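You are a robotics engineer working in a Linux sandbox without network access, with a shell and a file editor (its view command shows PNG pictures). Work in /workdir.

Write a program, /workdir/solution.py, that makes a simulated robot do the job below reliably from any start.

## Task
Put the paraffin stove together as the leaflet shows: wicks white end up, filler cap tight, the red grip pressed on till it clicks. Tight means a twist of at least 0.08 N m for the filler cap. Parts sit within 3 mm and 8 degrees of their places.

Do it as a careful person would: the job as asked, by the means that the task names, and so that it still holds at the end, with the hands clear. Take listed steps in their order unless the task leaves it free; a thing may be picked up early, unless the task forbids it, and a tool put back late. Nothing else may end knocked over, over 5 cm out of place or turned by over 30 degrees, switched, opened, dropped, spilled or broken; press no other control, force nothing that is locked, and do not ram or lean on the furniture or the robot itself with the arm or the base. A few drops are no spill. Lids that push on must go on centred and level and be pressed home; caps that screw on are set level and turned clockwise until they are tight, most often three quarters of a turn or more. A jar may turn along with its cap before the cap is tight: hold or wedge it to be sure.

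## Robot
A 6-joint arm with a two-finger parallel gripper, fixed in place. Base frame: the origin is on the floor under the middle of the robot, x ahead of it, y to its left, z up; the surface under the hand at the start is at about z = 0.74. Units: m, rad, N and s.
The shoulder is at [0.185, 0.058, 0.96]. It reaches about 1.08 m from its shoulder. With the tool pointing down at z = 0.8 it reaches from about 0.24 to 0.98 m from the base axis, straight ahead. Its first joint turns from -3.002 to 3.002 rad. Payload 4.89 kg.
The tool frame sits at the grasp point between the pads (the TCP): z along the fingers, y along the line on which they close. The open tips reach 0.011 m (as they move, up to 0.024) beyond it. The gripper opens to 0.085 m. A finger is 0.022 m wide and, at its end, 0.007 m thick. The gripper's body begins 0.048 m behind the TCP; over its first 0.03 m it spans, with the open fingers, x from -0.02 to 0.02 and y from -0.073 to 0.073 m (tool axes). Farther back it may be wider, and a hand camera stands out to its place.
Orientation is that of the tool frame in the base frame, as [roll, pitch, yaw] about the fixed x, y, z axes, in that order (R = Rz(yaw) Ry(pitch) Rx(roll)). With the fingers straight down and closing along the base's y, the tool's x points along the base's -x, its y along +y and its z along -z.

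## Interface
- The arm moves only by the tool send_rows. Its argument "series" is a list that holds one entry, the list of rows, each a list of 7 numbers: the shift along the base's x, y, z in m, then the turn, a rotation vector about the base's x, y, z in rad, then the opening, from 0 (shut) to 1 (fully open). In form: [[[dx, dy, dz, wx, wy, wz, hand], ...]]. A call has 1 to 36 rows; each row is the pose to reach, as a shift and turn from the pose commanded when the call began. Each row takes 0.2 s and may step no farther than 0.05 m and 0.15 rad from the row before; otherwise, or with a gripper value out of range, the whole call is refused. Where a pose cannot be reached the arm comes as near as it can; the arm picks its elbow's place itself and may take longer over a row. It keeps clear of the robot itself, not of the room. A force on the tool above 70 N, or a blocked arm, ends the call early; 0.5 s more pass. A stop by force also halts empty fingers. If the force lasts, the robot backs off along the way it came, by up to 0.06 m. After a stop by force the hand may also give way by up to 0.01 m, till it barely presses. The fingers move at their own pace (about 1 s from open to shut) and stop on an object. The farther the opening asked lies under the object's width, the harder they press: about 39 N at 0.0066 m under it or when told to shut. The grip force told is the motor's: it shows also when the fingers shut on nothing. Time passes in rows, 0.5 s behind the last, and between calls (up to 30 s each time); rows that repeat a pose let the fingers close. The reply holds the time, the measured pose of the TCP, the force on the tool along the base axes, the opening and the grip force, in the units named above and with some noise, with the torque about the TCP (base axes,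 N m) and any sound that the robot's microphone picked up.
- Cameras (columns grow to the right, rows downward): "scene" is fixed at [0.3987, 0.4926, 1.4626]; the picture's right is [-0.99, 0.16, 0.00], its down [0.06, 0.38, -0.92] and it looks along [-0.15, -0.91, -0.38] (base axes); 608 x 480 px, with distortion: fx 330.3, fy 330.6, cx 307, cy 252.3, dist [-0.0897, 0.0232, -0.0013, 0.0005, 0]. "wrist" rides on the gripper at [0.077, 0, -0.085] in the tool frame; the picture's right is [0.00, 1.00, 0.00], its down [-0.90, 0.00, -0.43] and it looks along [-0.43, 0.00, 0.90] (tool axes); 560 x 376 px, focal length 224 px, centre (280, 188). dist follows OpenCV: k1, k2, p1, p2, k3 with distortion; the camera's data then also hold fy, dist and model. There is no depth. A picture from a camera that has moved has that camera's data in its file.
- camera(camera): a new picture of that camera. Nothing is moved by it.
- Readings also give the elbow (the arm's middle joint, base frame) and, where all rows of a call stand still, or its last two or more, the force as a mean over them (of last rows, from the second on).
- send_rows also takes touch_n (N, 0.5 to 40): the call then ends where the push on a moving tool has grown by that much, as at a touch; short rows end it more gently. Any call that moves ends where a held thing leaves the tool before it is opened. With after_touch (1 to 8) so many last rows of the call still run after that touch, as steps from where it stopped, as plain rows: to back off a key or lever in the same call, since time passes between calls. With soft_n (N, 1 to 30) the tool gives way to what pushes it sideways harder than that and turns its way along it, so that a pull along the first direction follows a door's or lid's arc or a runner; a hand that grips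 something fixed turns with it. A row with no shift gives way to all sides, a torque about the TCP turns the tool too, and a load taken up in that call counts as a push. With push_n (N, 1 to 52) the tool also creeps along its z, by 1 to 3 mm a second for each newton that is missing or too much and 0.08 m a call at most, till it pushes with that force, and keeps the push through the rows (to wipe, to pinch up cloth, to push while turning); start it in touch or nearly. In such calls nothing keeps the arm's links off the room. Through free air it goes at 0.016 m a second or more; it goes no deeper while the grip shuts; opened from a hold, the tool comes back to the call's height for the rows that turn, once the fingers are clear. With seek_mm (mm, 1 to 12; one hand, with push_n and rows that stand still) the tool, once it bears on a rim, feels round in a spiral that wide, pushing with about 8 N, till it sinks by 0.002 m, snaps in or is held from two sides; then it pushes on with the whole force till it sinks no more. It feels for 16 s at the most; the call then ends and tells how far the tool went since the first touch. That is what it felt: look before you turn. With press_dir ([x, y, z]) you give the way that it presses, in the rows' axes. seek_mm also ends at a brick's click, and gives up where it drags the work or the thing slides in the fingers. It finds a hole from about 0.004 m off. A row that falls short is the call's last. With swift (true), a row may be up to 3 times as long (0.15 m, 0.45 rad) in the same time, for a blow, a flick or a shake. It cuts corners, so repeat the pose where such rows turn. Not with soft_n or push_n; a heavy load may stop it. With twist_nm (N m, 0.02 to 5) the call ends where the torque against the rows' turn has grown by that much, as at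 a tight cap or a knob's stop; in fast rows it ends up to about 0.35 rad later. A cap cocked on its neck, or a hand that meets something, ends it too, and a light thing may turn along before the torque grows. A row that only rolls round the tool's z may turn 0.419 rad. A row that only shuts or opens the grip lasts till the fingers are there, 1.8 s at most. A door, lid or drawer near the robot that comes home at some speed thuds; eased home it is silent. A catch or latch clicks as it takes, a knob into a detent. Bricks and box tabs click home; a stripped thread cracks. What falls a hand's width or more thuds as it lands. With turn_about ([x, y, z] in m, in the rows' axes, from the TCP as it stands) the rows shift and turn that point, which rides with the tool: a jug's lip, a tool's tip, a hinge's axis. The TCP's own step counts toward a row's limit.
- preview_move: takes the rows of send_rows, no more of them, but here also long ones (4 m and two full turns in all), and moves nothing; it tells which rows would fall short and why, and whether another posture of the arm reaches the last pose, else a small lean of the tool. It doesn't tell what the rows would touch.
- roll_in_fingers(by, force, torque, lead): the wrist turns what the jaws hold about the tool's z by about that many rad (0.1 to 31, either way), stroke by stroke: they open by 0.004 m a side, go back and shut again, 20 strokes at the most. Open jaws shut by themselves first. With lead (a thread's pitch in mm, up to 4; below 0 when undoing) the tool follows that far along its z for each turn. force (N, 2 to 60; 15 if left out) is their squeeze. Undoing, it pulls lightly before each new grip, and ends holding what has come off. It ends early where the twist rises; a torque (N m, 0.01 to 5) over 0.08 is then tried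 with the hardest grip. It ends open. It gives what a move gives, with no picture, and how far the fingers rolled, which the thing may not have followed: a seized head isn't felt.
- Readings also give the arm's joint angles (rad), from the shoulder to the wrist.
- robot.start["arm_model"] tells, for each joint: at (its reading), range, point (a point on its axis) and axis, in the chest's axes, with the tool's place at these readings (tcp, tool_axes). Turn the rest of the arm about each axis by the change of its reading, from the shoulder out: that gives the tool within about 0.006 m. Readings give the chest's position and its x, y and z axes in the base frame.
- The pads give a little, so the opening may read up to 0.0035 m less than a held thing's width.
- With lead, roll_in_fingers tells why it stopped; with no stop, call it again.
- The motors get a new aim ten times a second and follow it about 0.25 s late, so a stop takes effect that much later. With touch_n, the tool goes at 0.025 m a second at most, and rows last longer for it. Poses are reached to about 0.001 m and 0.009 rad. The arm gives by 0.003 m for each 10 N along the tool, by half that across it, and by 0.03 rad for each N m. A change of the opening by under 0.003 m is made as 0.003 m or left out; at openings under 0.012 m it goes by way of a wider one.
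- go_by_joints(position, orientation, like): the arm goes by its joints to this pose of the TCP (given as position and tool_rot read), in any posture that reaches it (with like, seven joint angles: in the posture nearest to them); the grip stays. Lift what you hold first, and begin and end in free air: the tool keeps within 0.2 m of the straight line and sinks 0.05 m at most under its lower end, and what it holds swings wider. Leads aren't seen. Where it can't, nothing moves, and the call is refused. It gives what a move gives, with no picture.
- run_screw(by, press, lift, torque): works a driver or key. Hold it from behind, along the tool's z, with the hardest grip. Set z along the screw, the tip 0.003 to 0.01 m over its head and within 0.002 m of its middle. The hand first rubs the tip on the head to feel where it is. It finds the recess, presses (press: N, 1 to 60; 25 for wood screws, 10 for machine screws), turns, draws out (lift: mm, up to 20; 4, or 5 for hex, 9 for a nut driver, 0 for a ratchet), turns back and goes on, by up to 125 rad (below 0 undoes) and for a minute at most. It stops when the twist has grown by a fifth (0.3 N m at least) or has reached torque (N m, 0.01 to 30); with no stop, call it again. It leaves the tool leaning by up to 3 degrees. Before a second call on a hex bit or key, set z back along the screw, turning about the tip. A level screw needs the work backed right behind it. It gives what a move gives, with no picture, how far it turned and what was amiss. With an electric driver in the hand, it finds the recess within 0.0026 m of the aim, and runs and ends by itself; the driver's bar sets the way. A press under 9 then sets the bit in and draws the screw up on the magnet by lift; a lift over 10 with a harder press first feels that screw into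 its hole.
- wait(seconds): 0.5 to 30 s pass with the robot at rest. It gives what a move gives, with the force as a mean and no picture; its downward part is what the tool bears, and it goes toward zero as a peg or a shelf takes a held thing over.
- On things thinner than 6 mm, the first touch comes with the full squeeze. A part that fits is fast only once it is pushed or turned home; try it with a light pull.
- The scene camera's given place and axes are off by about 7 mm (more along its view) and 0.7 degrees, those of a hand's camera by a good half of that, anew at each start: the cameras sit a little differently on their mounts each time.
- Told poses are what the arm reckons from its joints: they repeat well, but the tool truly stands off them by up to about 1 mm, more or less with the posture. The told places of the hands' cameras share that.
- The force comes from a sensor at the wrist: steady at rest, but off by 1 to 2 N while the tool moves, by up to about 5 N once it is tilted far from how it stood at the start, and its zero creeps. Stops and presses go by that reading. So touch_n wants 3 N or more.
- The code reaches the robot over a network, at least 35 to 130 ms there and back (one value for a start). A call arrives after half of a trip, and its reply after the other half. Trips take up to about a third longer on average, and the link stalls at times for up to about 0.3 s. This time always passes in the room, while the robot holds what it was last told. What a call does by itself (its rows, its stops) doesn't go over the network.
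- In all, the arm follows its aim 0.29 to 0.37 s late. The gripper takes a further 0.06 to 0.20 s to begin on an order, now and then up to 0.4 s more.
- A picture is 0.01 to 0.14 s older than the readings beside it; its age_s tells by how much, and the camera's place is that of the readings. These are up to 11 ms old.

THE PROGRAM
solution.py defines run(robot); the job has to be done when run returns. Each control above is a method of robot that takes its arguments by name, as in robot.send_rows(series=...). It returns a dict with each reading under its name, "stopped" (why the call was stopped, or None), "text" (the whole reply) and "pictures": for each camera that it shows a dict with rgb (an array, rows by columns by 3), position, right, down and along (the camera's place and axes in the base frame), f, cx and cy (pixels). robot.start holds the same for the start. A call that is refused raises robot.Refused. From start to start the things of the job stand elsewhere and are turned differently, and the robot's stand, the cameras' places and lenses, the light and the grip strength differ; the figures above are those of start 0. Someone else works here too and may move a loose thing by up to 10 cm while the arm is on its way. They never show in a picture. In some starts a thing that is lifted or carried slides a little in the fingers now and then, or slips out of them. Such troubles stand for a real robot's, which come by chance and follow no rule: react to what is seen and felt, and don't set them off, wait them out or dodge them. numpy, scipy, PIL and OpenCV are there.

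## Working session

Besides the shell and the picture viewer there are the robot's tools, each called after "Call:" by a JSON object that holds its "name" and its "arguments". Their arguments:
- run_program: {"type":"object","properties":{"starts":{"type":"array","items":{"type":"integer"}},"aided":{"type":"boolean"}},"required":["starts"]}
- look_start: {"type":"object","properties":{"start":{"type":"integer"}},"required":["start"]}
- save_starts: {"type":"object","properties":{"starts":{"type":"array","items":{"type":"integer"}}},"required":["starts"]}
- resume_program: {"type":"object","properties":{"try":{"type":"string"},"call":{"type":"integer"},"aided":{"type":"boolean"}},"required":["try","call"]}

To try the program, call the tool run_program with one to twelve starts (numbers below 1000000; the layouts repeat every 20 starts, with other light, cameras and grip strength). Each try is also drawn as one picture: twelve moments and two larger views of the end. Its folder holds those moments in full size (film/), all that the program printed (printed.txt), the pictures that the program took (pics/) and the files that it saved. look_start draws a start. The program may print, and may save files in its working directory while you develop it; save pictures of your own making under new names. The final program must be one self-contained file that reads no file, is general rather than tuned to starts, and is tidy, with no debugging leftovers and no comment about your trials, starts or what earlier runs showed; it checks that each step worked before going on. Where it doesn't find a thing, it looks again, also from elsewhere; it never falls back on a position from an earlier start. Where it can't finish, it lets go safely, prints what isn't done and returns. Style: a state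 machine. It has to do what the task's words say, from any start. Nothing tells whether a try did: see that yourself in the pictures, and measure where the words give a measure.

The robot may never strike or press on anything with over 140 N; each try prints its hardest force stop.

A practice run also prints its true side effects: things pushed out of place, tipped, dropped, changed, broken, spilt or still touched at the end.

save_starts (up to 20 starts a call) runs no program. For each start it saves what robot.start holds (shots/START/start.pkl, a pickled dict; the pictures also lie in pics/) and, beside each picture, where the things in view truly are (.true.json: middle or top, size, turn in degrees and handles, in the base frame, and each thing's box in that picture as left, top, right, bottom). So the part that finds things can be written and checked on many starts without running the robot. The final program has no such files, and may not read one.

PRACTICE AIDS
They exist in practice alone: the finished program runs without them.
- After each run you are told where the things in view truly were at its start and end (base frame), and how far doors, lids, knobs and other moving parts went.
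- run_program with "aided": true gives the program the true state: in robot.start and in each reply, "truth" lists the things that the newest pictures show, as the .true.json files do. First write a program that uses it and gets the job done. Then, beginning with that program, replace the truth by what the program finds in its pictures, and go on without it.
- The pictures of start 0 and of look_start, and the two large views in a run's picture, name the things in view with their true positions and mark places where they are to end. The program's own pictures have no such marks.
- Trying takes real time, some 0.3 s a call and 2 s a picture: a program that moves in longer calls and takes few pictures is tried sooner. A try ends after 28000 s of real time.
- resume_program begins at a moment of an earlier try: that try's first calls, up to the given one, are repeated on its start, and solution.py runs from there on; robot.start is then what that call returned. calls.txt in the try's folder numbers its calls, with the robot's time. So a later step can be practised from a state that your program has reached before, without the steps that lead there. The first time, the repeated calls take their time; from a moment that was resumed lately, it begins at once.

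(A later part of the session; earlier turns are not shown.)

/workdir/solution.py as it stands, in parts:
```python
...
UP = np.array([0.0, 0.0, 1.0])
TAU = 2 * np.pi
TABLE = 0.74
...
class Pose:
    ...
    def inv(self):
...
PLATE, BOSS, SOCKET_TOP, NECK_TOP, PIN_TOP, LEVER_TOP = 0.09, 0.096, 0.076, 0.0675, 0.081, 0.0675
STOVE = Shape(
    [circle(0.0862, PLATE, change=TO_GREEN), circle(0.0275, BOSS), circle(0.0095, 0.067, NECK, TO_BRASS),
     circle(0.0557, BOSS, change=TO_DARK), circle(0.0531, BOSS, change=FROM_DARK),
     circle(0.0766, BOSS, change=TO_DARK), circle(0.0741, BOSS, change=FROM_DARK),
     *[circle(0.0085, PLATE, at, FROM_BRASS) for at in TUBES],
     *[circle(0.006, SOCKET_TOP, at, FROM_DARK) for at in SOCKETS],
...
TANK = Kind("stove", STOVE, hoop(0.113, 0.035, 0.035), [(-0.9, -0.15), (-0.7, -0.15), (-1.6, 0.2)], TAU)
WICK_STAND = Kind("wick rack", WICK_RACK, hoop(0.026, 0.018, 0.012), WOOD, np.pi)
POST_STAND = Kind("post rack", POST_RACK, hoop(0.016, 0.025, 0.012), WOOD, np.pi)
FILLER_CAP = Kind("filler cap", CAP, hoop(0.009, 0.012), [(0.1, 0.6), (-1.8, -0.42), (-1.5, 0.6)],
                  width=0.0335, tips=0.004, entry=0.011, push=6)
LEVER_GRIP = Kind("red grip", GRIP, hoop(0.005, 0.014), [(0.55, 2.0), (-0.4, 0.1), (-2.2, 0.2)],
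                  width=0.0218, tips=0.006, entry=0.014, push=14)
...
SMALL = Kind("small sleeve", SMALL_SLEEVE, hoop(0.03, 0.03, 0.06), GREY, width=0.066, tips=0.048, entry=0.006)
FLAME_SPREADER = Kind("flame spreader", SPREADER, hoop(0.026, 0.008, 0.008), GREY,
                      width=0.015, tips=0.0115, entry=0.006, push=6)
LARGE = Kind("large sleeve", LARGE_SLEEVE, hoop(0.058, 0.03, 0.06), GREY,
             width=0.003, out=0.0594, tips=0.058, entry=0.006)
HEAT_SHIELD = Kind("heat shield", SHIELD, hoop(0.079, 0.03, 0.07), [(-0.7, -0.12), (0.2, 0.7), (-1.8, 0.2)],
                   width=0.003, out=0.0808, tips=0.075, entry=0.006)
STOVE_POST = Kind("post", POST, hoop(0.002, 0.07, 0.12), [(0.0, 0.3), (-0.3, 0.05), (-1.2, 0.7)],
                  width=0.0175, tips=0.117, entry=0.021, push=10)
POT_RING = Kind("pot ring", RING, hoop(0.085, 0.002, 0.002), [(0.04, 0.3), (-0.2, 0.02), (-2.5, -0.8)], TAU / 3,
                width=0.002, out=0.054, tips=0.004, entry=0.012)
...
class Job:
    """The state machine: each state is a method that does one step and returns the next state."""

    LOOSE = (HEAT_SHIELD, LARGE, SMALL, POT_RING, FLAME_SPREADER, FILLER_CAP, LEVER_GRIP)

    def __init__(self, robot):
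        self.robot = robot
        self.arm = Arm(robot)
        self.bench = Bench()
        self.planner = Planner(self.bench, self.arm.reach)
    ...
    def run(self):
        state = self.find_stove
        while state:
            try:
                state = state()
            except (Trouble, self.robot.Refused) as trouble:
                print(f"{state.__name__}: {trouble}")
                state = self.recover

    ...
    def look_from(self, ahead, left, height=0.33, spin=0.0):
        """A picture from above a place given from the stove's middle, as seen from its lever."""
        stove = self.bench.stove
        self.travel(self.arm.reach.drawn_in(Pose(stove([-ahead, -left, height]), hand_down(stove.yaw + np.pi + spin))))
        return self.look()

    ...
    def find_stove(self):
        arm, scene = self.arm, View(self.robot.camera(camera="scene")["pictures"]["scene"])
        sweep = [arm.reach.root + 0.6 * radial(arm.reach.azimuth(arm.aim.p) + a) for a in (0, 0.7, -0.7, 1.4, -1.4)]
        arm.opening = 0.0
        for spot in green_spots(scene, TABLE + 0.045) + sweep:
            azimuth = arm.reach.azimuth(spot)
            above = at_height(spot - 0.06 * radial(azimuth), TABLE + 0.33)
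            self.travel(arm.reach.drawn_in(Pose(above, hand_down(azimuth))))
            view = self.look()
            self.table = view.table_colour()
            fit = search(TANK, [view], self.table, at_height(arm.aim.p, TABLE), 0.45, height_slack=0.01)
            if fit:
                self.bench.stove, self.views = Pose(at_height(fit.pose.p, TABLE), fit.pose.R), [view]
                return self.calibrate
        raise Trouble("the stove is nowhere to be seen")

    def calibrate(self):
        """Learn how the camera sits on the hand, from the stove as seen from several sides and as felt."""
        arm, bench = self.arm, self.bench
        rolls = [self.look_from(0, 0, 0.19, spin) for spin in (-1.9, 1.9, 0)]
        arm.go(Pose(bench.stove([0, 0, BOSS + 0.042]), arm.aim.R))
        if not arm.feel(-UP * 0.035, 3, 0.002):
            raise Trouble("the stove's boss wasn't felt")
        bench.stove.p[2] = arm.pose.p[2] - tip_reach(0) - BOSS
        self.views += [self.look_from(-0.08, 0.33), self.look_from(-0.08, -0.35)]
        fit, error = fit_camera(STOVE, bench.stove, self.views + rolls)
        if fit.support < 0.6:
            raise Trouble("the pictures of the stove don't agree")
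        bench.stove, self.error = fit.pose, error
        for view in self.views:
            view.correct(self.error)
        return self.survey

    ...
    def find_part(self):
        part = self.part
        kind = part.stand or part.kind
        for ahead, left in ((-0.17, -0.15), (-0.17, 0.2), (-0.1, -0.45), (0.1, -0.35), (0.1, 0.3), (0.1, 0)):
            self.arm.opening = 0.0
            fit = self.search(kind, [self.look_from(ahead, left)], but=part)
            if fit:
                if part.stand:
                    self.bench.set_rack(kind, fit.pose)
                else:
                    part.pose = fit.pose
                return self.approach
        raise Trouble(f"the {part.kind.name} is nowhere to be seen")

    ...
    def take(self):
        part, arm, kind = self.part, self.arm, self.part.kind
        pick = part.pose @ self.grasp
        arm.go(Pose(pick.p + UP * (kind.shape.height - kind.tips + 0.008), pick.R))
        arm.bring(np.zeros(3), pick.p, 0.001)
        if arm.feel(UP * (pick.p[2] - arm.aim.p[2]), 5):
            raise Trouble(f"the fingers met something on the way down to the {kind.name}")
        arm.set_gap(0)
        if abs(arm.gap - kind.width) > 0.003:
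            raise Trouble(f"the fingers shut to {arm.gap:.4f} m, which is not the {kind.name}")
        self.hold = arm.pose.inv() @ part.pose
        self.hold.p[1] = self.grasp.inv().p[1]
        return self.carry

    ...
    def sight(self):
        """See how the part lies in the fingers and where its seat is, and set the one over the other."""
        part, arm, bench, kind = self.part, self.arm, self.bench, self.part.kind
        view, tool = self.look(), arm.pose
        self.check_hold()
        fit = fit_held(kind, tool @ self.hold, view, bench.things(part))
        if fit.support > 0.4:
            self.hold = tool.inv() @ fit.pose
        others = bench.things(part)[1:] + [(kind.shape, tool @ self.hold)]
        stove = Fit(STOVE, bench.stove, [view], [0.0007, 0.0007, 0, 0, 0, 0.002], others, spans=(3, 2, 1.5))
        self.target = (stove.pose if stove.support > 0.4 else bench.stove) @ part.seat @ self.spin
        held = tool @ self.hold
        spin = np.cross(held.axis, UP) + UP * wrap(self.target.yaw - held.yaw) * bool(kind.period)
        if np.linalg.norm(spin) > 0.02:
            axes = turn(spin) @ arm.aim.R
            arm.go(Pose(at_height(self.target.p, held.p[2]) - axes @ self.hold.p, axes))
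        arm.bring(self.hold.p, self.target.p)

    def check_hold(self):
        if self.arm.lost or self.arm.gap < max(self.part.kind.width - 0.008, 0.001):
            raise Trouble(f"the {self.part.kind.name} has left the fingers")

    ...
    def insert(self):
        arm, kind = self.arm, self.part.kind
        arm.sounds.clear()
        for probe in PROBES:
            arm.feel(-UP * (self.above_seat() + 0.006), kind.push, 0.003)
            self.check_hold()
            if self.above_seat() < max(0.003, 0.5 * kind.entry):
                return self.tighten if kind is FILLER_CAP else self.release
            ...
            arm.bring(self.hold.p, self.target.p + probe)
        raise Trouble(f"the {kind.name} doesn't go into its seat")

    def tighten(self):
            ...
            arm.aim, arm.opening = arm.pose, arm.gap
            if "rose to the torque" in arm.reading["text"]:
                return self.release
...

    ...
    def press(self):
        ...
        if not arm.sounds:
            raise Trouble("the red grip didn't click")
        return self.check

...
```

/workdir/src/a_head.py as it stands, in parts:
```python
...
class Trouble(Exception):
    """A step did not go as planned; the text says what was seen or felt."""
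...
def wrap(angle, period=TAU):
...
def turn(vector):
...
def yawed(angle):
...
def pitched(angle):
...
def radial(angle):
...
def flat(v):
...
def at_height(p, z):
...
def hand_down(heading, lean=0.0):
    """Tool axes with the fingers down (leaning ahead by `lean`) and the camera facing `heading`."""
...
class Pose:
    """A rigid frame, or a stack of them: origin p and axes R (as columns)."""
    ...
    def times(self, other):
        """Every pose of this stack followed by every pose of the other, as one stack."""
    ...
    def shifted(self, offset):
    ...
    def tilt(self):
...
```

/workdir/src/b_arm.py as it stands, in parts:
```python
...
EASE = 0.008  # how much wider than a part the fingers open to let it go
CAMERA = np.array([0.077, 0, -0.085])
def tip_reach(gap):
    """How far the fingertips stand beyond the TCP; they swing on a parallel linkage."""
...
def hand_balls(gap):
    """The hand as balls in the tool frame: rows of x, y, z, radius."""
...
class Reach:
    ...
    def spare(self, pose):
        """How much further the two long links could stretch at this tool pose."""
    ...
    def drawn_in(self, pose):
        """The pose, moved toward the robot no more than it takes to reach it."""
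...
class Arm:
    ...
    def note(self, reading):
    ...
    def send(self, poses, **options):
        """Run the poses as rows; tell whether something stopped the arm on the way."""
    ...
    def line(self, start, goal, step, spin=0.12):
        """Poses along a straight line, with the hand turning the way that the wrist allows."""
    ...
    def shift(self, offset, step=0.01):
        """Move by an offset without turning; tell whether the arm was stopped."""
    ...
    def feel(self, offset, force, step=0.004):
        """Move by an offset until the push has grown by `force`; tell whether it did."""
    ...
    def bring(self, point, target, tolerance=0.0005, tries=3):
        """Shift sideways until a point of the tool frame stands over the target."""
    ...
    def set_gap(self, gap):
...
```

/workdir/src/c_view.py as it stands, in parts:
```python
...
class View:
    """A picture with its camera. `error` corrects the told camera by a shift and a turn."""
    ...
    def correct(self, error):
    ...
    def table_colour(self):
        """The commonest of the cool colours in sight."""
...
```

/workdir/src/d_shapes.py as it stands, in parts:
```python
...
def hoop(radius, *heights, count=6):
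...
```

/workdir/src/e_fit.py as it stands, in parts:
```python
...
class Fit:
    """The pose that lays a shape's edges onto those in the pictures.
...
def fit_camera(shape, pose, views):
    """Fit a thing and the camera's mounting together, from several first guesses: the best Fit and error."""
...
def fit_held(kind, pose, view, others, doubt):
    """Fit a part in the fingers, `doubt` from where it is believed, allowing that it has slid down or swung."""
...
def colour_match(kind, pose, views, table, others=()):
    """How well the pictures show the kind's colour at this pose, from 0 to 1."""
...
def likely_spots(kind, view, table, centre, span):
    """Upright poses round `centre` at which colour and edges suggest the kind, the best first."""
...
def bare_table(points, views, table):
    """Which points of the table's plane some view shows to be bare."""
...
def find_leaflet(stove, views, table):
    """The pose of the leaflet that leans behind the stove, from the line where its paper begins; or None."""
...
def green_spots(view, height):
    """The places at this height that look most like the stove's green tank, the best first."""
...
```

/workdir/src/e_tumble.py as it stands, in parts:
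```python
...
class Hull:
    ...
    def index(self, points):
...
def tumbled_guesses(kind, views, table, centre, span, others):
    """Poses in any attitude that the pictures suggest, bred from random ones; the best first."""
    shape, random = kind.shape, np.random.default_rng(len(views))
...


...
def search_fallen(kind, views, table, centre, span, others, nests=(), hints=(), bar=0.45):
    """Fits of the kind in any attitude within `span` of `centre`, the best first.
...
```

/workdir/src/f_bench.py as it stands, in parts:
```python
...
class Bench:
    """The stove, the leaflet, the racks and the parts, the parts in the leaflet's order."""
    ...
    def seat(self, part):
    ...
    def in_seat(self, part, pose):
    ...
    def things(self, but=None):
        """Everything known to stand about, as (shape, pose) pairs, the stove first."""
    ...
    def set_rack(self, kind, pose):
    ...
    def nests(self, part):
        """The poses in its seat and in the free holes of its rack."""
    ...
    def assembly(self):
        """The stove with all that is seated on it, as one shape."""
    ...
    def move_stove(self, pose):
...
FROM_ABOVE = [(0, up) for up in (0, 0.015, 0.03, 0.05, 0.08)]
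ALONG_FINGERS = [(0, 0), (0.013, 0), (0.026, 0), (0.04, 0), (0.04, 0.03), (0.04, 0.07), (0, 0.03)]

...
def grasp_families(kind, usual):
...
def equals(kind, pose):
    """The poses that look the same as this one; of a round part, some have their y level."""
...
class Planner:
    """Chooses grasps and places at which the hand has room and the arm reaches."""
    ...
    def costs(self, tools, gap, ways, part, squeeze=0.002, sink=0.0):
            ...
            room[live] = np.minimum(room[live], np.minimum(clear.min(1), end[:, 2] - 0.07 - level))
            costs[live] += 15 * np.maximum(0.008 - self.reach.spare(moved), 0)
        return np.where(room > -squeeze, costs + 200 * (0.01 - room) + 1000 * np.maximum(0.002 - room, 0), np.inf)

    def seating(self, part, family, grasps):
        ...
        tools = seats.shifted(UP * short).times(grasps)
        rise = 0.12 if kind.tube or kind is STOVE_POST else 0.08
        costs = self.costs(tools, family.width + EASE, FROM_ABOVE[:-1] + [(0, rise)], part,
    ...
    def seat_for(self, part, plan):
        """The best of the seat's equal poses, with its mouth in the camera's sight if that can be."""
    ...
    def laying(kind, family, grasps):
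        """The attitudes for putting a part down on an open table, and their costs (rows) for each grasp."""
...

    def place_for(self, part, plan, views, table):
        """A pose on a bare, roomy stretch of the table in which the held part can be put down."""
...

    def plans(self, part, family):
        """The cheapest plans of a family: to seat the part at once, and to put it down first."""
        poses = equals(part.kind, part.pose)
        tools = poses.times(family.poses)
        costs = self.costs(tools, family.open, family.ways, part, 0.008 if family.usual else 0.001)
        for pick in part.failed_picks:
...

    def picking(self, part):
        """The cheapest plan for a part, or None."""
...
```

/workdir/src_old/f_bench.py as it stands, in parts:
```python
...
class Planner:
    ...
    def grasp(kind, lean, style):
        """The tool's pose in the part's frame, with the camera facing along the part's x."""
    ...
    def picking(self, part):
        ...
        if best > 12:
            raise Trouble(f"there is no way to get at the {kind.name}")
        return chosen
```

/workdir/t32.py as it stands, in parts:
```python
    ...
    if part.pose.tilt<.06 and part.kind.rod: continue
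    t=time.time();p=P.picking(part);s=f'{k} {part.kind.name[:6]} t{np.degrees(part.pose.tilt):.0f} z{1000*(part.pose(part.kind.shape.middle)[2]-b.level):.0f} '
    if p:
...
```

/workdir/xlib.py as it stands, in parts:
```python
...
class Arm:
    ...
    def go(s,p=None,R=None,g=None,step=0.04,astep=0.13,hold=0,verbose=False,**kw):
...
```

```bash
cd /workdir; python3 - <<'E'
s=open('/workdir/src/f_bench.py').read()
s=s.replace("(0.04, 0), (0.04, 0.03), (0.04, 0.07), (0, 0.03)]","(0.04, 0), (0, 0.03), (0.04, 0.03), (0.04, 0.07)]")
s=s.replace('''            costs[live] += 15 * np.maximum(0.008 - self.reach.spare(moved), 0)
''','''            short = np.maximum(0.006 - self.reach.spare(moved), 0)
            costs[live] += short * (1000 if up < 0.04 else 30)
''')
s=s.replace("rise = 0.12 if kind.tube or kind is STOVE_POST else 0.08","rise = 0.16 if kind is STOVE_POST else 0.12 if kind.tube else 0.08")
a=s.index('    def place_for');b=s.index('    def plans')
s=s[:a]+'''    def open_spots(self, part, near, views, table):
        """Places on the table that are bare and roomy, with their costs, the best first."""
        spots = self.bench.stove(np.mgrid[-0.14:0.17:0.02, -0.42:0.43:0.02, :1].reshape(3, -1).T)
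        points, size = self.bench.obstacles(part, 0), part.kind.size
        room = np.array([flat(points[:, :3] - spot).min() for spot in spots]) - size
        bare = bare_table(spots[:, None] + np.vstack([hoop(size, 0), hoop(size + 0.04, 0, 0)]), views, table)
        costs = 80 * np.maximum(0.06 - room, 0) + 100 * (room < 0.005) + 15 * (1 - bare.mean(1)) + 5 * flat(spots - near)
        for _ in range(5):
            k = costs.argmin()
            yield spots[k], costs[k]
            costs[flat(spots - spots[k]) < 0.07] = np.inf

    def place_for(self, part, plan, views, table):
        """A pose on the table in which the held part can be put down, and from which it can be taken well."""
        poses, costs = self.laying(part.kind, plan.family, plan.grasp[None])
        best, options = np.argsort(costs[:, 0])[:6], []
        for spot, rank in self.open_spots(part, plan.pose.p, views, table):
            for quarter in np.arange(4) * TAU / 4:
                places = Pose(spot, yawed(quarter + np.array([0, 0.5, 1]))).times(poses[best])
                totals = (self.costs(places @ plan.grasp, plan.family.open, ALONG_FINGERS, part, 0, 0.003)
                          + np.tile(costs[best, 0], 3) + rank)
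                options.append((totals.min(), places[totals.argmin()]))
        options = sorted((option for option in options if option[0] < 100), key=lambda option: option[0])[:10]
        if not options:
            raise Trouble(f"there is no place to put the {part.kind.name} down")
        sequels = [self.picking(part, place) for _, place in options]
        return options[np.argmin([cost + (sequel.cost if sequel else 50)
                                  for (cost, _), sequel in zip(options, sequels)])][1]

'''+s[b:]
s=s.replace("def plans(self, part, family):","def plans(self, part, poses, family, squeeze):").replace("        poses = equals(part.kind, part.pose)\n        tools = poses.times","        tools = poses.times")
s=s.replace("costs = self.costs(tools, family.open, family.ways, part, 0.008 if family.usual else 0.001)","costs = self.costs(tools, family.open, family.ways, part, squeeze)")
a=s.index('    def picking')
s=s[:a]+'''    def picking(self, part, pose):
        """The cheapest plan for a part at this pose, or None."""
        poses, plans = equals(part.kind, pose), []
        for usual, squeeze, enough in ((True, 0.008, 8), (False, 0.001, np.inf), (False, 0.005, np.inf)):
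            if poses.tilt.min() < 0.1 or not usual:
                plans += [plan for family in grasp_families(part.kind, usual)
                          for plan in self.plans(part, poses, family, squeeze) if plan.cost < np.inf]
            if any(plan.cost < enough for plan in plans):
                break
        return min(plans, key=lambda plan: plan.cost, default=None)
'''
open('/workdir/src/f_bench.py','w').write(s)
E
cat > src/g_job.py <<'E'


# ---------------------------------------------------------------- the job

PROBES = np.vstack([np.zeros(3), 0.0016 * radial(np.arange(6) * TAU / 6), 0.003 * radial(np.arange(8) * TAU / 8)])
LOOSE = (HEAT_SHIELD, LARGE, SMALL, POT_RING, FLAME_SPREADER, FILLER_CAP, LEVER_GRIP)


class Job:
    """The state machine: each state is a method that does one step and returns the next state."""

    def __init__(self, robot):
        self.robot = robot
        self.arm = Arm(robot)
        self.bench = Bench()
        self.planner = Planner(self.bench, self.arm.reach)
        self.error = np.zeros(6)  # of the wrist camera's mounting
        self.table = None  # the table's colour
        self.overviews = []  # pictures that show much of the table
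        self.part = self.plan = None  # the part in work and the way to take it
        self.hold = None  # its pose in the tool frame, while it is held
        self.target = None  # the pose that it is being brought to
        self.clues, self.areas = [], []  # where to look for it, closely and widely
        self.setbacks = 0

    def run(self):
        state = self.find_stove
        while state:
            try:
                state = state()
            except (Trouble, self.robot.Refused) as trouble:
                print(f"{state.__name__}: {trouble}")
                state = self.report if state == self.give_up else self.recover

    # ---- moving and looking

    def headroom(self, tool, obstacles):
        """How far a tool pose has to be raised for the hand, and what it holds, to pass over everything."""
        balls = hand_balls(max(self.arm.gap, self.arm.opening))
        if self.hold:
            balls = np.vstack([balls, np.insert(self.hold(self.part.kind.shape.cloud), 3, 0, 1)])
        points, radii = tool(balls[:, :3]), balls[:, 3:]
        obstacles = obstacles[flat(obstacles[:, :3] - tool.p) < 0.45]
        over = flat(points[:, None] - obstacles[:, :3]) < radii + obstacles[:, 3]
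        ground = np.where(over, obstacles[:, 2], 0).max(1, initial=self.bench.level if self.bench.stove else TABLE + 0.23)
        return max((ground + 0.03 + radii[:, 0] - points[:, 2]).max(), 0)

    def raised(self, tool):
        return tool.shifted(UP * self.headroom(tool, self.bench.obstacles(self.part if self.hold else None, 0)))

    def travel(self, goal):
        """Go to a pose over all that stands about; a part is carried no higher than it has to be."""
        arm, obstacles = self.arm, self.bench.obstacles(self.part if self.hold else None, 0.1)
        way = [arm.aim, *arm.line(arm.aim, goal, 0.03)]
        heights = np.array([pose.p[2] + self.headroom(pose, obstacles) for pose in way])
        if not self.hold and flat(goal.p - arm.aim.p) > 0.1:
            heights = np.maximum(heights, TABLE + 0.15)
        heights = np.minimum(np.maximum.accumulate(heights), np.maximum.accumulate(heights[::-1])[::-1])
        heights = (heights - 0.02 * abs(np.subtract.outer(*[np.arange(len(way))] * 2))).max(1)
        way = [Pose(at_height(pose.p, z), pose.R) for pose, z in zip(way, heights)]
        arm.go(way[0], *way, way[-1], goal)

    def look(self):
        picture, tool = self.robot.camera(camera="wrist")["pictures"]["wrist"], self.arm.pose
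        return View(dict(picture, position=tool(CAMERA)), self.error, tool, self.arm.gap)

    def look_from(self, ahead, left, height=0.33, spin=0.0):
        """A picture from above a place given from the stove's middle, as seen from its lever."""
        stove, self.arm.opening = self.bench.stove, 0.0
        tool = Pose(stove([-ahead, -left, height]), hand_down(stove.yaw + np.pi + spin))
        self.travel(self.arm.reach.drawn_in(self.raised(tool)))
        return self.look()

    def look_round(self, pose):
        """Close pictures from four sides of the part in work, taken to be at this pose."""
        part, arm, views = self.part, self.arm, []
        middle, distance = pose(part.kind.shape.middle), 0.13 + part.kind.size
        part.pose, arm.opening = pose, 0.0
        for ahead, left, spin in ((-0.4, 0.6, 0), (0.1, 0, 0), (-0.4, -0.6, 0), (-0.1, 0.55, 1.6)):
            heading = arm.reach.azimuth(middle) + spin
            camera = Pose(middle + yawed(heading) @ [ahead, left, 1] * distance, hand_down(heading))
            self.travel(arm.reach.drawn_in(self.raised(camera @ Pose(-CAMERA))))
            views.append(self.look())
        part.pose = None
        return views

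    def search(self, kind, views, centre=None, span=0.7):
        centre = at_height(self.bench.stove.p if centre is None else centre, self.bench.level)
        return search(kind, views, self.table, centre, span, self.bench.things(self.part))

    def confirm(self, part, pose, views, slack, support):
        """The part's fit near a pose, or None if the pictures don't show it there."""
        others = self.bench.things(part)
        fit = Fit(part.kind.shape, pose, views, slack, others)
        colour = colour_match(part.kind, fit.pose, views, self.table, others)
        return fit if fit.support > support and colour > 0.3 else None

    def follow_stove(self, views):
        """Take up any shift of the stove, with all that is seated on it."""
        bench, shape = self.bench, self.bench.assembly()
        others = [(part.kind.shape, part.pose) for part in bench.parts
                  if part.pose and not part.seated and part is not self.part]
        if self.hold:
            others.append((self.part.kind.shape, views[0].tool @ self.hold))
        still = Fit(shape, bench.stove, views, [0.0003, 0.0003, 0, 0, 0, 0.001], others, spans=(2, 1.5))
        starts = [bench.stove]
        if still.support < 0.6:
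            starts += [pose for view in views for pose in likely_spots(TANK, view, self.table, bench.stove.p, 0.15)]
        fit = max((Fit(shape, start, views, [0.006, 0.006, 0, 0, 0, 0.05], others, spans=(8, 6, 4, 3, 2, 1.5))
                   for start in starts), key=lambda fit: fit.support)
        if fit.support > max(still.support + 0.08, 0.6):
            bench.move_stove(fit.pose)

    def review(self, views):
        """Count every seated part that these pictures should show, and don't, as lost."""
        for part in self.bench.parts:
            if part.seated:
                fit = Fit(part.kind.shape, part.pose, views, [0.001] * 3 + [0.01] * 3, self.bench.things(part))
                if fit.count > 60 and fit.support < 0.35:
                    print(f"the {part.kind.name} doesn't show in its place")
                    part.seated, part.pose = False, None

    # ---- getting one's bearings

    def find_stove(self):
        arm, scene = self.arm, View(self.robot.camera(camera="scene")["pictures"]["scene"])
        sweep = [arm.reach.root + 0.6 * radial(arm.reach.azimuth(arm.aim.p) + a) for a in (0, 0.7, -0.7, 1.4, -1.4)]
        arm.opening = 0.0
        for spot in green_spots(scene, TABLE + 0.045) + sweep:
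            azimuth = arm.reach.azimuth(spot)
            above = at_height(spot - 0.06 * radial(azimuth), TABLE + 0.33)
            self.travel(arm.reach.drawn_in(Pose(above, hand_down(azimuth))))
            view = self.look()
            self.table = view.table_colour()
            fit = search(TANK, [view], self.table, at_height(arm.aim.p, TABLE), 0.45, height_slack=0.01)
            if fit:
                self.bench.stove, self.overviews = Pose(at_height(fit.pose.p, TABLE), fit.pose.R), [view]
                return self.calibrate
        raise Trouble("the stove is nowhere to be seen")

    def calibrate(self):
        """Learn how the camera sits on the hand, from the stove as seen from several sides and as felt."""
        arm, bench = self.arm, self.bench
        rolls = [self.look_from(0, 0, 0.19, spin) for spin in (-1.9, 1.9, 0)]
        arm.go(Pose(bench.stove([0, 0, BOSS + 0.042]), arm.aim.R))
        if not arm.feel(-UP * 0.035, 3, 0.002):
            raise Trouble("the stove's boss wasn't felt")
        bench.stove.p[2] = arm.pose.p[2] - tip_reach(0) - BOSS
        arm.shift(UP * 0.13, 0.03)
        self.overviews += [self.look_from(-0.08, 0.33), self.look_from(-0.08, -0.35)]
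        fit, error = fit_camera(STOVE, bench.stove, self.overviews + rolls)
        if fit.support < 0.6:
            raise Trouble("the pictures of the stove don't agree")
        bench.stove, self.error = fit.pose, error
        for view in self.overviews + rolls:
            view.correct(self.error)
        bench.leaflet = find_leaflet(bench.stove, self.overviews + rolls, self.table)
        return self.survey

    def survey(self):
        for kind in (WICK_STAND, POST_STAND):
            fit = self.search(kind, self.overviews)
            if fit:
                self.bench.set_rack(kind, fit.pose)
        for kind in LOOSE:
            fit = self.search(kind, self.overviews)
            next(part for part in self.bench.parts if part.kind is kind).pose = fit and fit.pose
        return self.choose

    def choose(self):
        self.part = next((part for part in self.bench.parts if not part.seated), None)
        if self.part is None:
            return self.finish
        return self.approach if self.part.pose else self.find_part

    # ---- finding a part

    def find_part(self):
        """Look from several places for a part, or its rack, standing on the table."""
        part = self.part
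        if part.stand not in self.bench.racks and not part.fastened:
            for ahead, left in ((-0.17, -0.15), (-0.17, 0.2), (-0.1, -0.45), (0.1, -0.35), (0.1, 0.3), (0.1, 0)):
                fit = self.search(part.stand or part.kind, [self.look_from(ahead, left)])
                if fit and part.stand:
                    self.bench.set_rack(part.stand, fit.pose)
                    return self.approach
                if fit:
                    return self.lose(fit.pose.p, fit.pose)
        return self.lose(self.bench.stove.p, self.bench.seat(part))

    def lose(self, place, *clues):
        """Begin to look for the part in work: closely at the clues, then widely, beginning round `place`."""
        self.part.pose = self.hold = None
        self.clues = list(clues)
        self.areas = [self.bench.stove.inv()(place), *np.array([[0, -0.35, 0], [0, 0.35, 0], [0, 0, 0]])]
        return self.inspect

    def hunt(self):
        """Look over the next stretch of the table for the part, however it may lie."""
        part, bench = self.part, self.bench
        if not self.areas:
            print(f"the {part.kind.name} is nowhere to be seen")
            return self.give_up
        x, y, _ = self.areas.pop(0)
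        top = max(pose(shape.cloud)[:, 2].max() for shape, pose in bench.things() if shape is not LEAFLET)
        height = max(0.25, top - bench.level + min(part.kind.shape.height, 0.08) + 0.06)
        self.arm.go(Pose(at_height(self.arm.aim.p, max(self.arm.aim.p[2], bench.level + height)), self.arm.aim.R))
        views = [self.look_from(min(ahead - x, 0.1), left - y, height, spin) for ahead, left, spin in
                 ((-0.03, 0, 0), (0, 0.16, 0), (0, -0.16, 0), (0.13, 0, 1.6), (-0.15, 0, -1.6))]
        self.overviews += views
        self.follow_stove(views)
        fits = search_fallen(part.kind, views, self.table, bench.stove([x, y, 0]), 0.35, bench.things(), bench.nests(part))
        self.clues = [fit.pose for fit in fits[:3] if fit.merit > 0.3 * fits[0].merit]
        return self.inspect

    def inspect(self):
        """Look closely at the next clue, and go on with the part if it is there."""
        if not self.clues:
            return self.hunt
        part, bench, kind, clue = self.part, self.bench, self.part.kind, self.clues.pop(0)
        views = self.look_round(clue)
        self.follow_stove(views)
        fit = self.confirm(part, bench.seat(part) @ Pose(R=yawed(clue.yaw - bench.stove.yaw)), views,
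                           [0.001, 0.001, 0.002, 0.02, 0.02, 0.03], 0.7) if bench.in_seat(part, clue) else None
        if not fit:
            centre = at_height(clue(kind.shape.middle), bench.level)
            fits = search_fallen(kind, views, self.table, centre, kind.size + 0.07, bench.things(), bench.nests(part),
                                 [clue], 0.55)
            if not fits or fits[0].support < 0.6 or fits[0].merit < 10:
                return self.inspect
            fit = fits[0]
        part.pose = settled(kind, fit.pose, bench.level)
        if bench.in_seat(part, part.pose):
            if kind is LEVER_GRIP and not part.fastened:
                return self.press
            part.seated = part.fastened or kind is not FILLER_CAP
        self.review(self.overviews[-5:] if len(self.areas) < 4 else [])
        return self.choose

    # ---- taking a part

    def approach(self):
        part, arm, kind = self.part, self.arm, self.part.kind
        self.plan = plan = self.planner.picking(part, part.pose)
        if not plan:
            raise Trouble(f"there is no way to get at the {kind.name}")
        arm.opening = plan.family.open
        self.travel(plan.approach(kind)[0])
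        if plan.family.usual:
            view = self.look()
            slack = [0.001, 0.001, 0, 0, 0, 0] if part.stand else [0.003, 0.003, 0, 0, 0, 0.03 * bool(kind.period)]
            fit = self.confirm(part, plan.pose, [view], slack, 0.4)
            if not fit:
                fit = None if part.stand else self.search(kind, [view], plan.pose.p, 0.15)
                return self.lose(plan.pose.p, (fit or plan).pose)
            plan.pose = fit.pose
        part.pose = plan.pose
        return self.take

    def take(self):
        part, arm, plan, kind = self.part, self.arm, self.plan, self.part.kind
        _, near, pick = plan.approach(kind)
        part.failed_picks.append(pick)
        if arm.feel(near.p - arm.pose.p, 6, 0.005):
            raise Trouble(f"the hand met something on the way to the {kind.name}")
        arm.bring(np.zeros(3), near.p, 0.001)
        if arm.feel(pick.p - arm.pose.p, 5):
            if np.linalg.norm(pick.p - arm.pose.p) > 0.0035:
                raise Trouble(f"the fingers met something on the way to the {kind.name}")
            arm.shift(UP * 0.0004)
        arm.set_gap(0)
        if abs(arm.gap - plan.family.width) > 0.003 or arm.gap < 0.001:
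            raise Trouble(f"the fingers shut to {arm.gap:.4f} m, which is not the {kind.name}")
        part.failed_picks.pop()
        off = arm.pose.inv() @ pick
        self.hold = Pose(off.p * [1, 0, 1], pitched(np.arcsin(off.R[0, 2]))) @ plan.grasp.inv()
        return self.lift

    def check_hold(self):
        if self.dropped():
            raise Trouble(f"the {self.part.kind.name} has left the fingers")

    def dropped(self):
        return self.arm.lost or self.arm.gap < max(self.plan.family.width - 0.008, 0.001)

    def lift(self):
        part = self.part
        if self.arm.shift(UP * (0.04 if part.stand else 0.015), 0.008):
            self.check_hold()
            raise Trouble(f"the {part.kind.name} didn't come up freely")
        return self.carry if self.plan.direct else self.set_aside

    def carry(self):
        self.target = self.planner.seat_for(self.part, self.plan)
        self.travel(self.raised(self.target @ self.hold.inv()))
        return self.aim

    def set_aside(self):
        """Put the part down on the table, as nearly upright as this hold allows, to take it anew."""
        part, arm = self.part, self.arm
        place = self.planner.place_for(part, self.plan, self.overviews, self.table)
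        self.travel((place @ self.hold.inv()).shifted(UP * 0.03))
        arm.feel(-UP * 0.036, 4)
        self.check_hold()
        place = arm.pose @ self.hold
        arm.set_gap(self.plan.family.open)
        part.pose, self.hold = place, None
        self.back_off()
        return self.lose(place.p, place)

    def back_off(self):
        """Draw the open fingers away from the part, the way that they came."""
        if not self.plan.family.usual:
            self.arm.shift(-0.04 * self.arm.aim.axis)
        self.arm.shift(UP * 0.04)

    # ---- seating it

    def sight(self):
        """See how the part lies in the fingers and where its seat is, and set the one over the other."""
        part, arm, bench, kind = self.part, self.arm, self.bench, self.part.kind
        view, tool = self.look(), arm.pose
        self.check_hold()
        fit = fit_held(kind, tool @ self.hold, view, bench.things(part), 0 if self.plan.family.usual else 0.001)
        if fit.support > 0.4:
            self.hold = tool.inv() @ fit.pose
        spin = Pose(R=bench.stove.R.T @ self.target.R)
        self.target = self.stove_in(view) @ part.seat @ spin
        held = tool @ self.hold
        spin = np.cross(held.axis, UP) + UP * wrap(self.target.yaw - held.yaw) * bool(kind.period)
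        if np.linalg.norm(spin) > (0.008 if kind is STOVE_POST and not self.plan.family.usual else 0.02):
            axes = turn(spin) @ arm.aim.R
            arm.go(Pose(at_height(self.target.p, held.p[2]) - axes @ self.hold.p, axes))
        arm.bring(self.hold.p, self.target.p)

    def stove_in(self, view):
        """The stove's pose as a picture from beside the held part shows it."""
        for again in (False, True):
            if again:
                self.follow_stove([view])
            others = self.bench.things(self.part)[1:] + [(self.part.kind.shape, view.tool @ self.hold)]
            fit = Fit(STOVE, self.bench.stove, [view], [0.0007, 0.0007, 0, 0, 0, 0.002], others, spans=(3, 2, 1.5))
            if fit.support > 0.45:
                return fit.pose
        return self.bench.stove

    def above_seat(self):
        return self.arm.pose(self.hold.p)[2] - self.target.p[2]

    def aim(self):
        kind = self.part.kind
        self.sight()
        drop = self.above_seat() - kind.entry - 0.007
        if drop > 0.025:
            if self.arm.feel(-UP * drop, 5):
                self.check_hold()
                self.arm.shift(UP * 0.008)
            self.sight()
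        return self.insert

    def insert(self):
        """Lower the part into its seat; where it lands on the rim, look again and feel round."""
        arm, kind = self.arm, self.part.kind
        arm.sounds.clear()
        for probe in PROBES:
            if probe.any():
                arm.bring(self.hold.p, self.target.p + probe, 0.0004)
            arm.feel(-UP * (self.above_seat() + 0.006), kind.push, 0.003)
            self.check_hold()
            if self.above_seat() < max(0.003, 0.5 * kind.entry):
                return self.tighten if kind is FILLER_CAP else self.release
            slid = min(max(self.above_seat() - kind.entry - 0.001, 0), 0.02)
            self.hold = self.hold.shifted(-slid * UP @ arm.pose.R)
            arm.shift(UP * max(kind.entry + 0.003 - self.above_seat(), 0.003))
            if not probe.any():
                self.sight()
        raise Trouble(f"the {kind.name} doesn't go into its seat")

    def roll(self, **options):
        """Roll the cap in the fingers; how far it went."""
        arm = self.arm
        arm.note(self.robot.roll_in_fingers(force=30, **options))
        arm.aim, arm.opening = arm.pose, arm.gap
        return abs(arm.reading["fingers rolled"])

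    def tighten(self):
        arm, rolled = self.arm, 0.0
        for _ in range(4):
            rolled += self.roll(by=8, torque=0.15, lead=2)
            if "rose to the torque" in arm.reading["text"]:
                self.part.fastened = rolled > 3
                break
        if self.part.fastened:
            return self.release
        self.roll(by=-min(rolled + 2, 16), lead=-2)
        arm.set_gap(0)
        raise Trouble("the filler cap doesn't run down and get tight")

    def release(self):
        part, arm = self.part, self.arm
        if arm.opening == 0:
            arm.set_gap(self.plan.family.width + EASE)
        self.hold, part.pose = None, self.target
        top = self.target.p[2] + part.kind.shape.height
        arm.shift(UP * (top + 0.02 - arm.pose(hand_balls(arm.gap)[:, :3])[:, 2].min()), 0.008)
        return self.press if part.kind is LEVER_GRIP else self.check

    def press(self):
        """Press the grip with the shut fingertips until it has clicked."""
        arm, part = self.arm, self.part

        def clicked():
            return any(word in sound for sound in arm.sounds for word in ("snap", "click"))

        if not clicked():
            top = part.pose([0, 0, part.kind.shape.height + tip_reach(0)])
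            arm.opening = 0.0
            self.travel(Pose(top + UP * 0.03, hand_down(arm.reach.azimuth(top))))
            arm.set_gap(0)
            for force in (25, 40):
                if not clicked():
                    arm.feel(-UP * (arm.pose.p[2] - top[2] + 0.02), force, 0.002)
            if not clicked():
                arm.send([arm.aim] * 15, push_n=52)
                arm.aim = arm.pose
            arm.shift(UP * 0.03)
        part.fastened = clicked()
        if not part.fastened:
            raise Trouble("the red grip didn't click")
        return self.check

    def check(self):
        part = self.part
        fit = self.confirm(part, part.pose, [self.look()], [0.001, 0.001, 0.002, 0.01, 0.01, 0.01], 0.55)
        if not fit or not self.bench.in_seat(part, fit.pose):
            return self.lose(part.pose.p, part.pose)
        part.seated = True
        return self.choose

    # ---- setbacks and the end

    def recover(self):
        arm, part = self.arm, self.part
        self.setbacks += 1
        if part:
            part.setbacks += 1
        if self.setbacks > 20 or (part.setbacks if part else self.setbacks) > 6:
            return self.give_up
        if not part:
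            arm.shift(UP * max(TABLE + 0.3 - arm.aim.p[2], 0), 0.03)
            return self.finish if all(part.seated for part in self.bench.parts) else self.find_stove
        if self.hold and not self.dropped():
            arm.shift(UP * 0.03)
            return self.set_aside
        if self.hold:
            self.hold = None
            arm.shift(UP * 0.03, 0.015)
            return self.lose((part.pose.p + arm.pose.p) / 2)
        if not part.pose:
            arm.shift(UP * 0.03)
            return self.inspect
        if self.plan and arm.opening == 0 and arm.gap > 0.001:
            arm.set_gap(max(self.plan.family.open, arm.gap + EASE))
        if self.plan:
            self.back_off()
        return self.lose(part.pose.p, part.pose)

    def finish(self):
        views = [self.look_from(-0.1, left, 0.29) for left in (0.1, -0.1)]
        self.follow_stove(views)
        self.review(views)
        if all(part.seated for part in self.bench.parts):
            return self.report
        raise Trouble("the stove isn't whole")

    def give_up(self):
        """Set down what is held and take the hand clear."""
        arm = self.arm
        if self.hold and not self.dropped():
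            arm.feel(-UP * max(arm.pose.p[2] - self.bench.level, 0), 4)
            arm.set_gap(self.plan.family.open)
            self.hold = None
            self.back_off()
        arm.go(Pose(at_height(arm.aim.p, max(arm.aim.p[2], TABLE + 0.3)), arm.aim.R))
        return self.report

    def report(self):
        left = [part.kind.name for part in self.bench.parts if not part.seated]
        print("Not in place: " + ", ".join(left) if left else "The stove is put together.")
        return None


def run(robot):
    Job(robot).run()
E
cat >> src/e_tumble.py <<'E'


def settled(kind, pose, level):
    """The pose set exactly upright, if it stands nearly so on the table; a tube with its upper end as its top."""
    if kind.tube and pose.tilt > np.pi / 2:
        pose = pose @ kind.shape.flip
    if pose.tilt < 0.03 + 0.0015 / kind.size and abs(pose.p[2] - level) < 0.003:
        return Pose(at_height(pose(kind.shape.middle), level), yawed(pose.yaw))
    return pose
E
sed -i 's/p=P.picking(part)/p=P.picking(part,part.pose)/' t32.py; python3 t32.py "list(range(10))+[14,15,16]" | tr '|' '\n' | grep -v "seat sl" | tr '\n' '|'; grep -h -m3 "rolled" runs/010_start27/calls.txt | cut -c1-300; grep -n "rolled" xlib.py x*.py | head
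```

```text
 53 filler t176 z7 c23.3 R sl43 aside t90 sl50 at [15. 27.] 5.8s | 63 filler t175 z8 c25.7 R sl45 aside t90 sl50 at [16. 13.] 6.6s | 80 filler t175 z8 c33.7 R sl11 aside t180 sl10 at [ 4. 34.] 5.6s | 99 filler t178 z9 c23.6 R sl41 aside t90 sl50 at [15. 34.] 3.6s | 10 red gr t91 z11 c26.9 R sl15 aside t90 sl0 at [16. 13.] 3.2s | 28 red gr t176 z11 c23.3 R sl44 aside t90 sl50 at [ 15. -11.] 7.2s | 71 red gr t178 z11 c23.2 R sl48 aside t90 sl40 at [15. 16.] 3.3s | 81 red gr t90 z10 c25.5 R sl15 aside t90 sl0 at [15. 12.] 3.3s | 3 wick t91 z5 NONE 0.1s | 37 wick t89 z5 c18.9 R sl1 aside t90 sl0 at [  1. -21.] 1.6s | 38 wick t91 z5 c18.7 R sl1 aside t90 sl0 at [ -1. -21.] 1.6s | 39 wick t102 z11 c18.7 R sl12 aside t90 sl0 at [  5. -19.] 2.1s | 47 wick t119 z18 c19.9 R sl16 aside t90 sl20 at [15. 21.] 2.4s | 56 wick t94 z97 c20.8 R sl16 aside t90 sl10 at [ 16. -10.] 1.8s | 49 post t88 z8 NONE 0.1s | |
```

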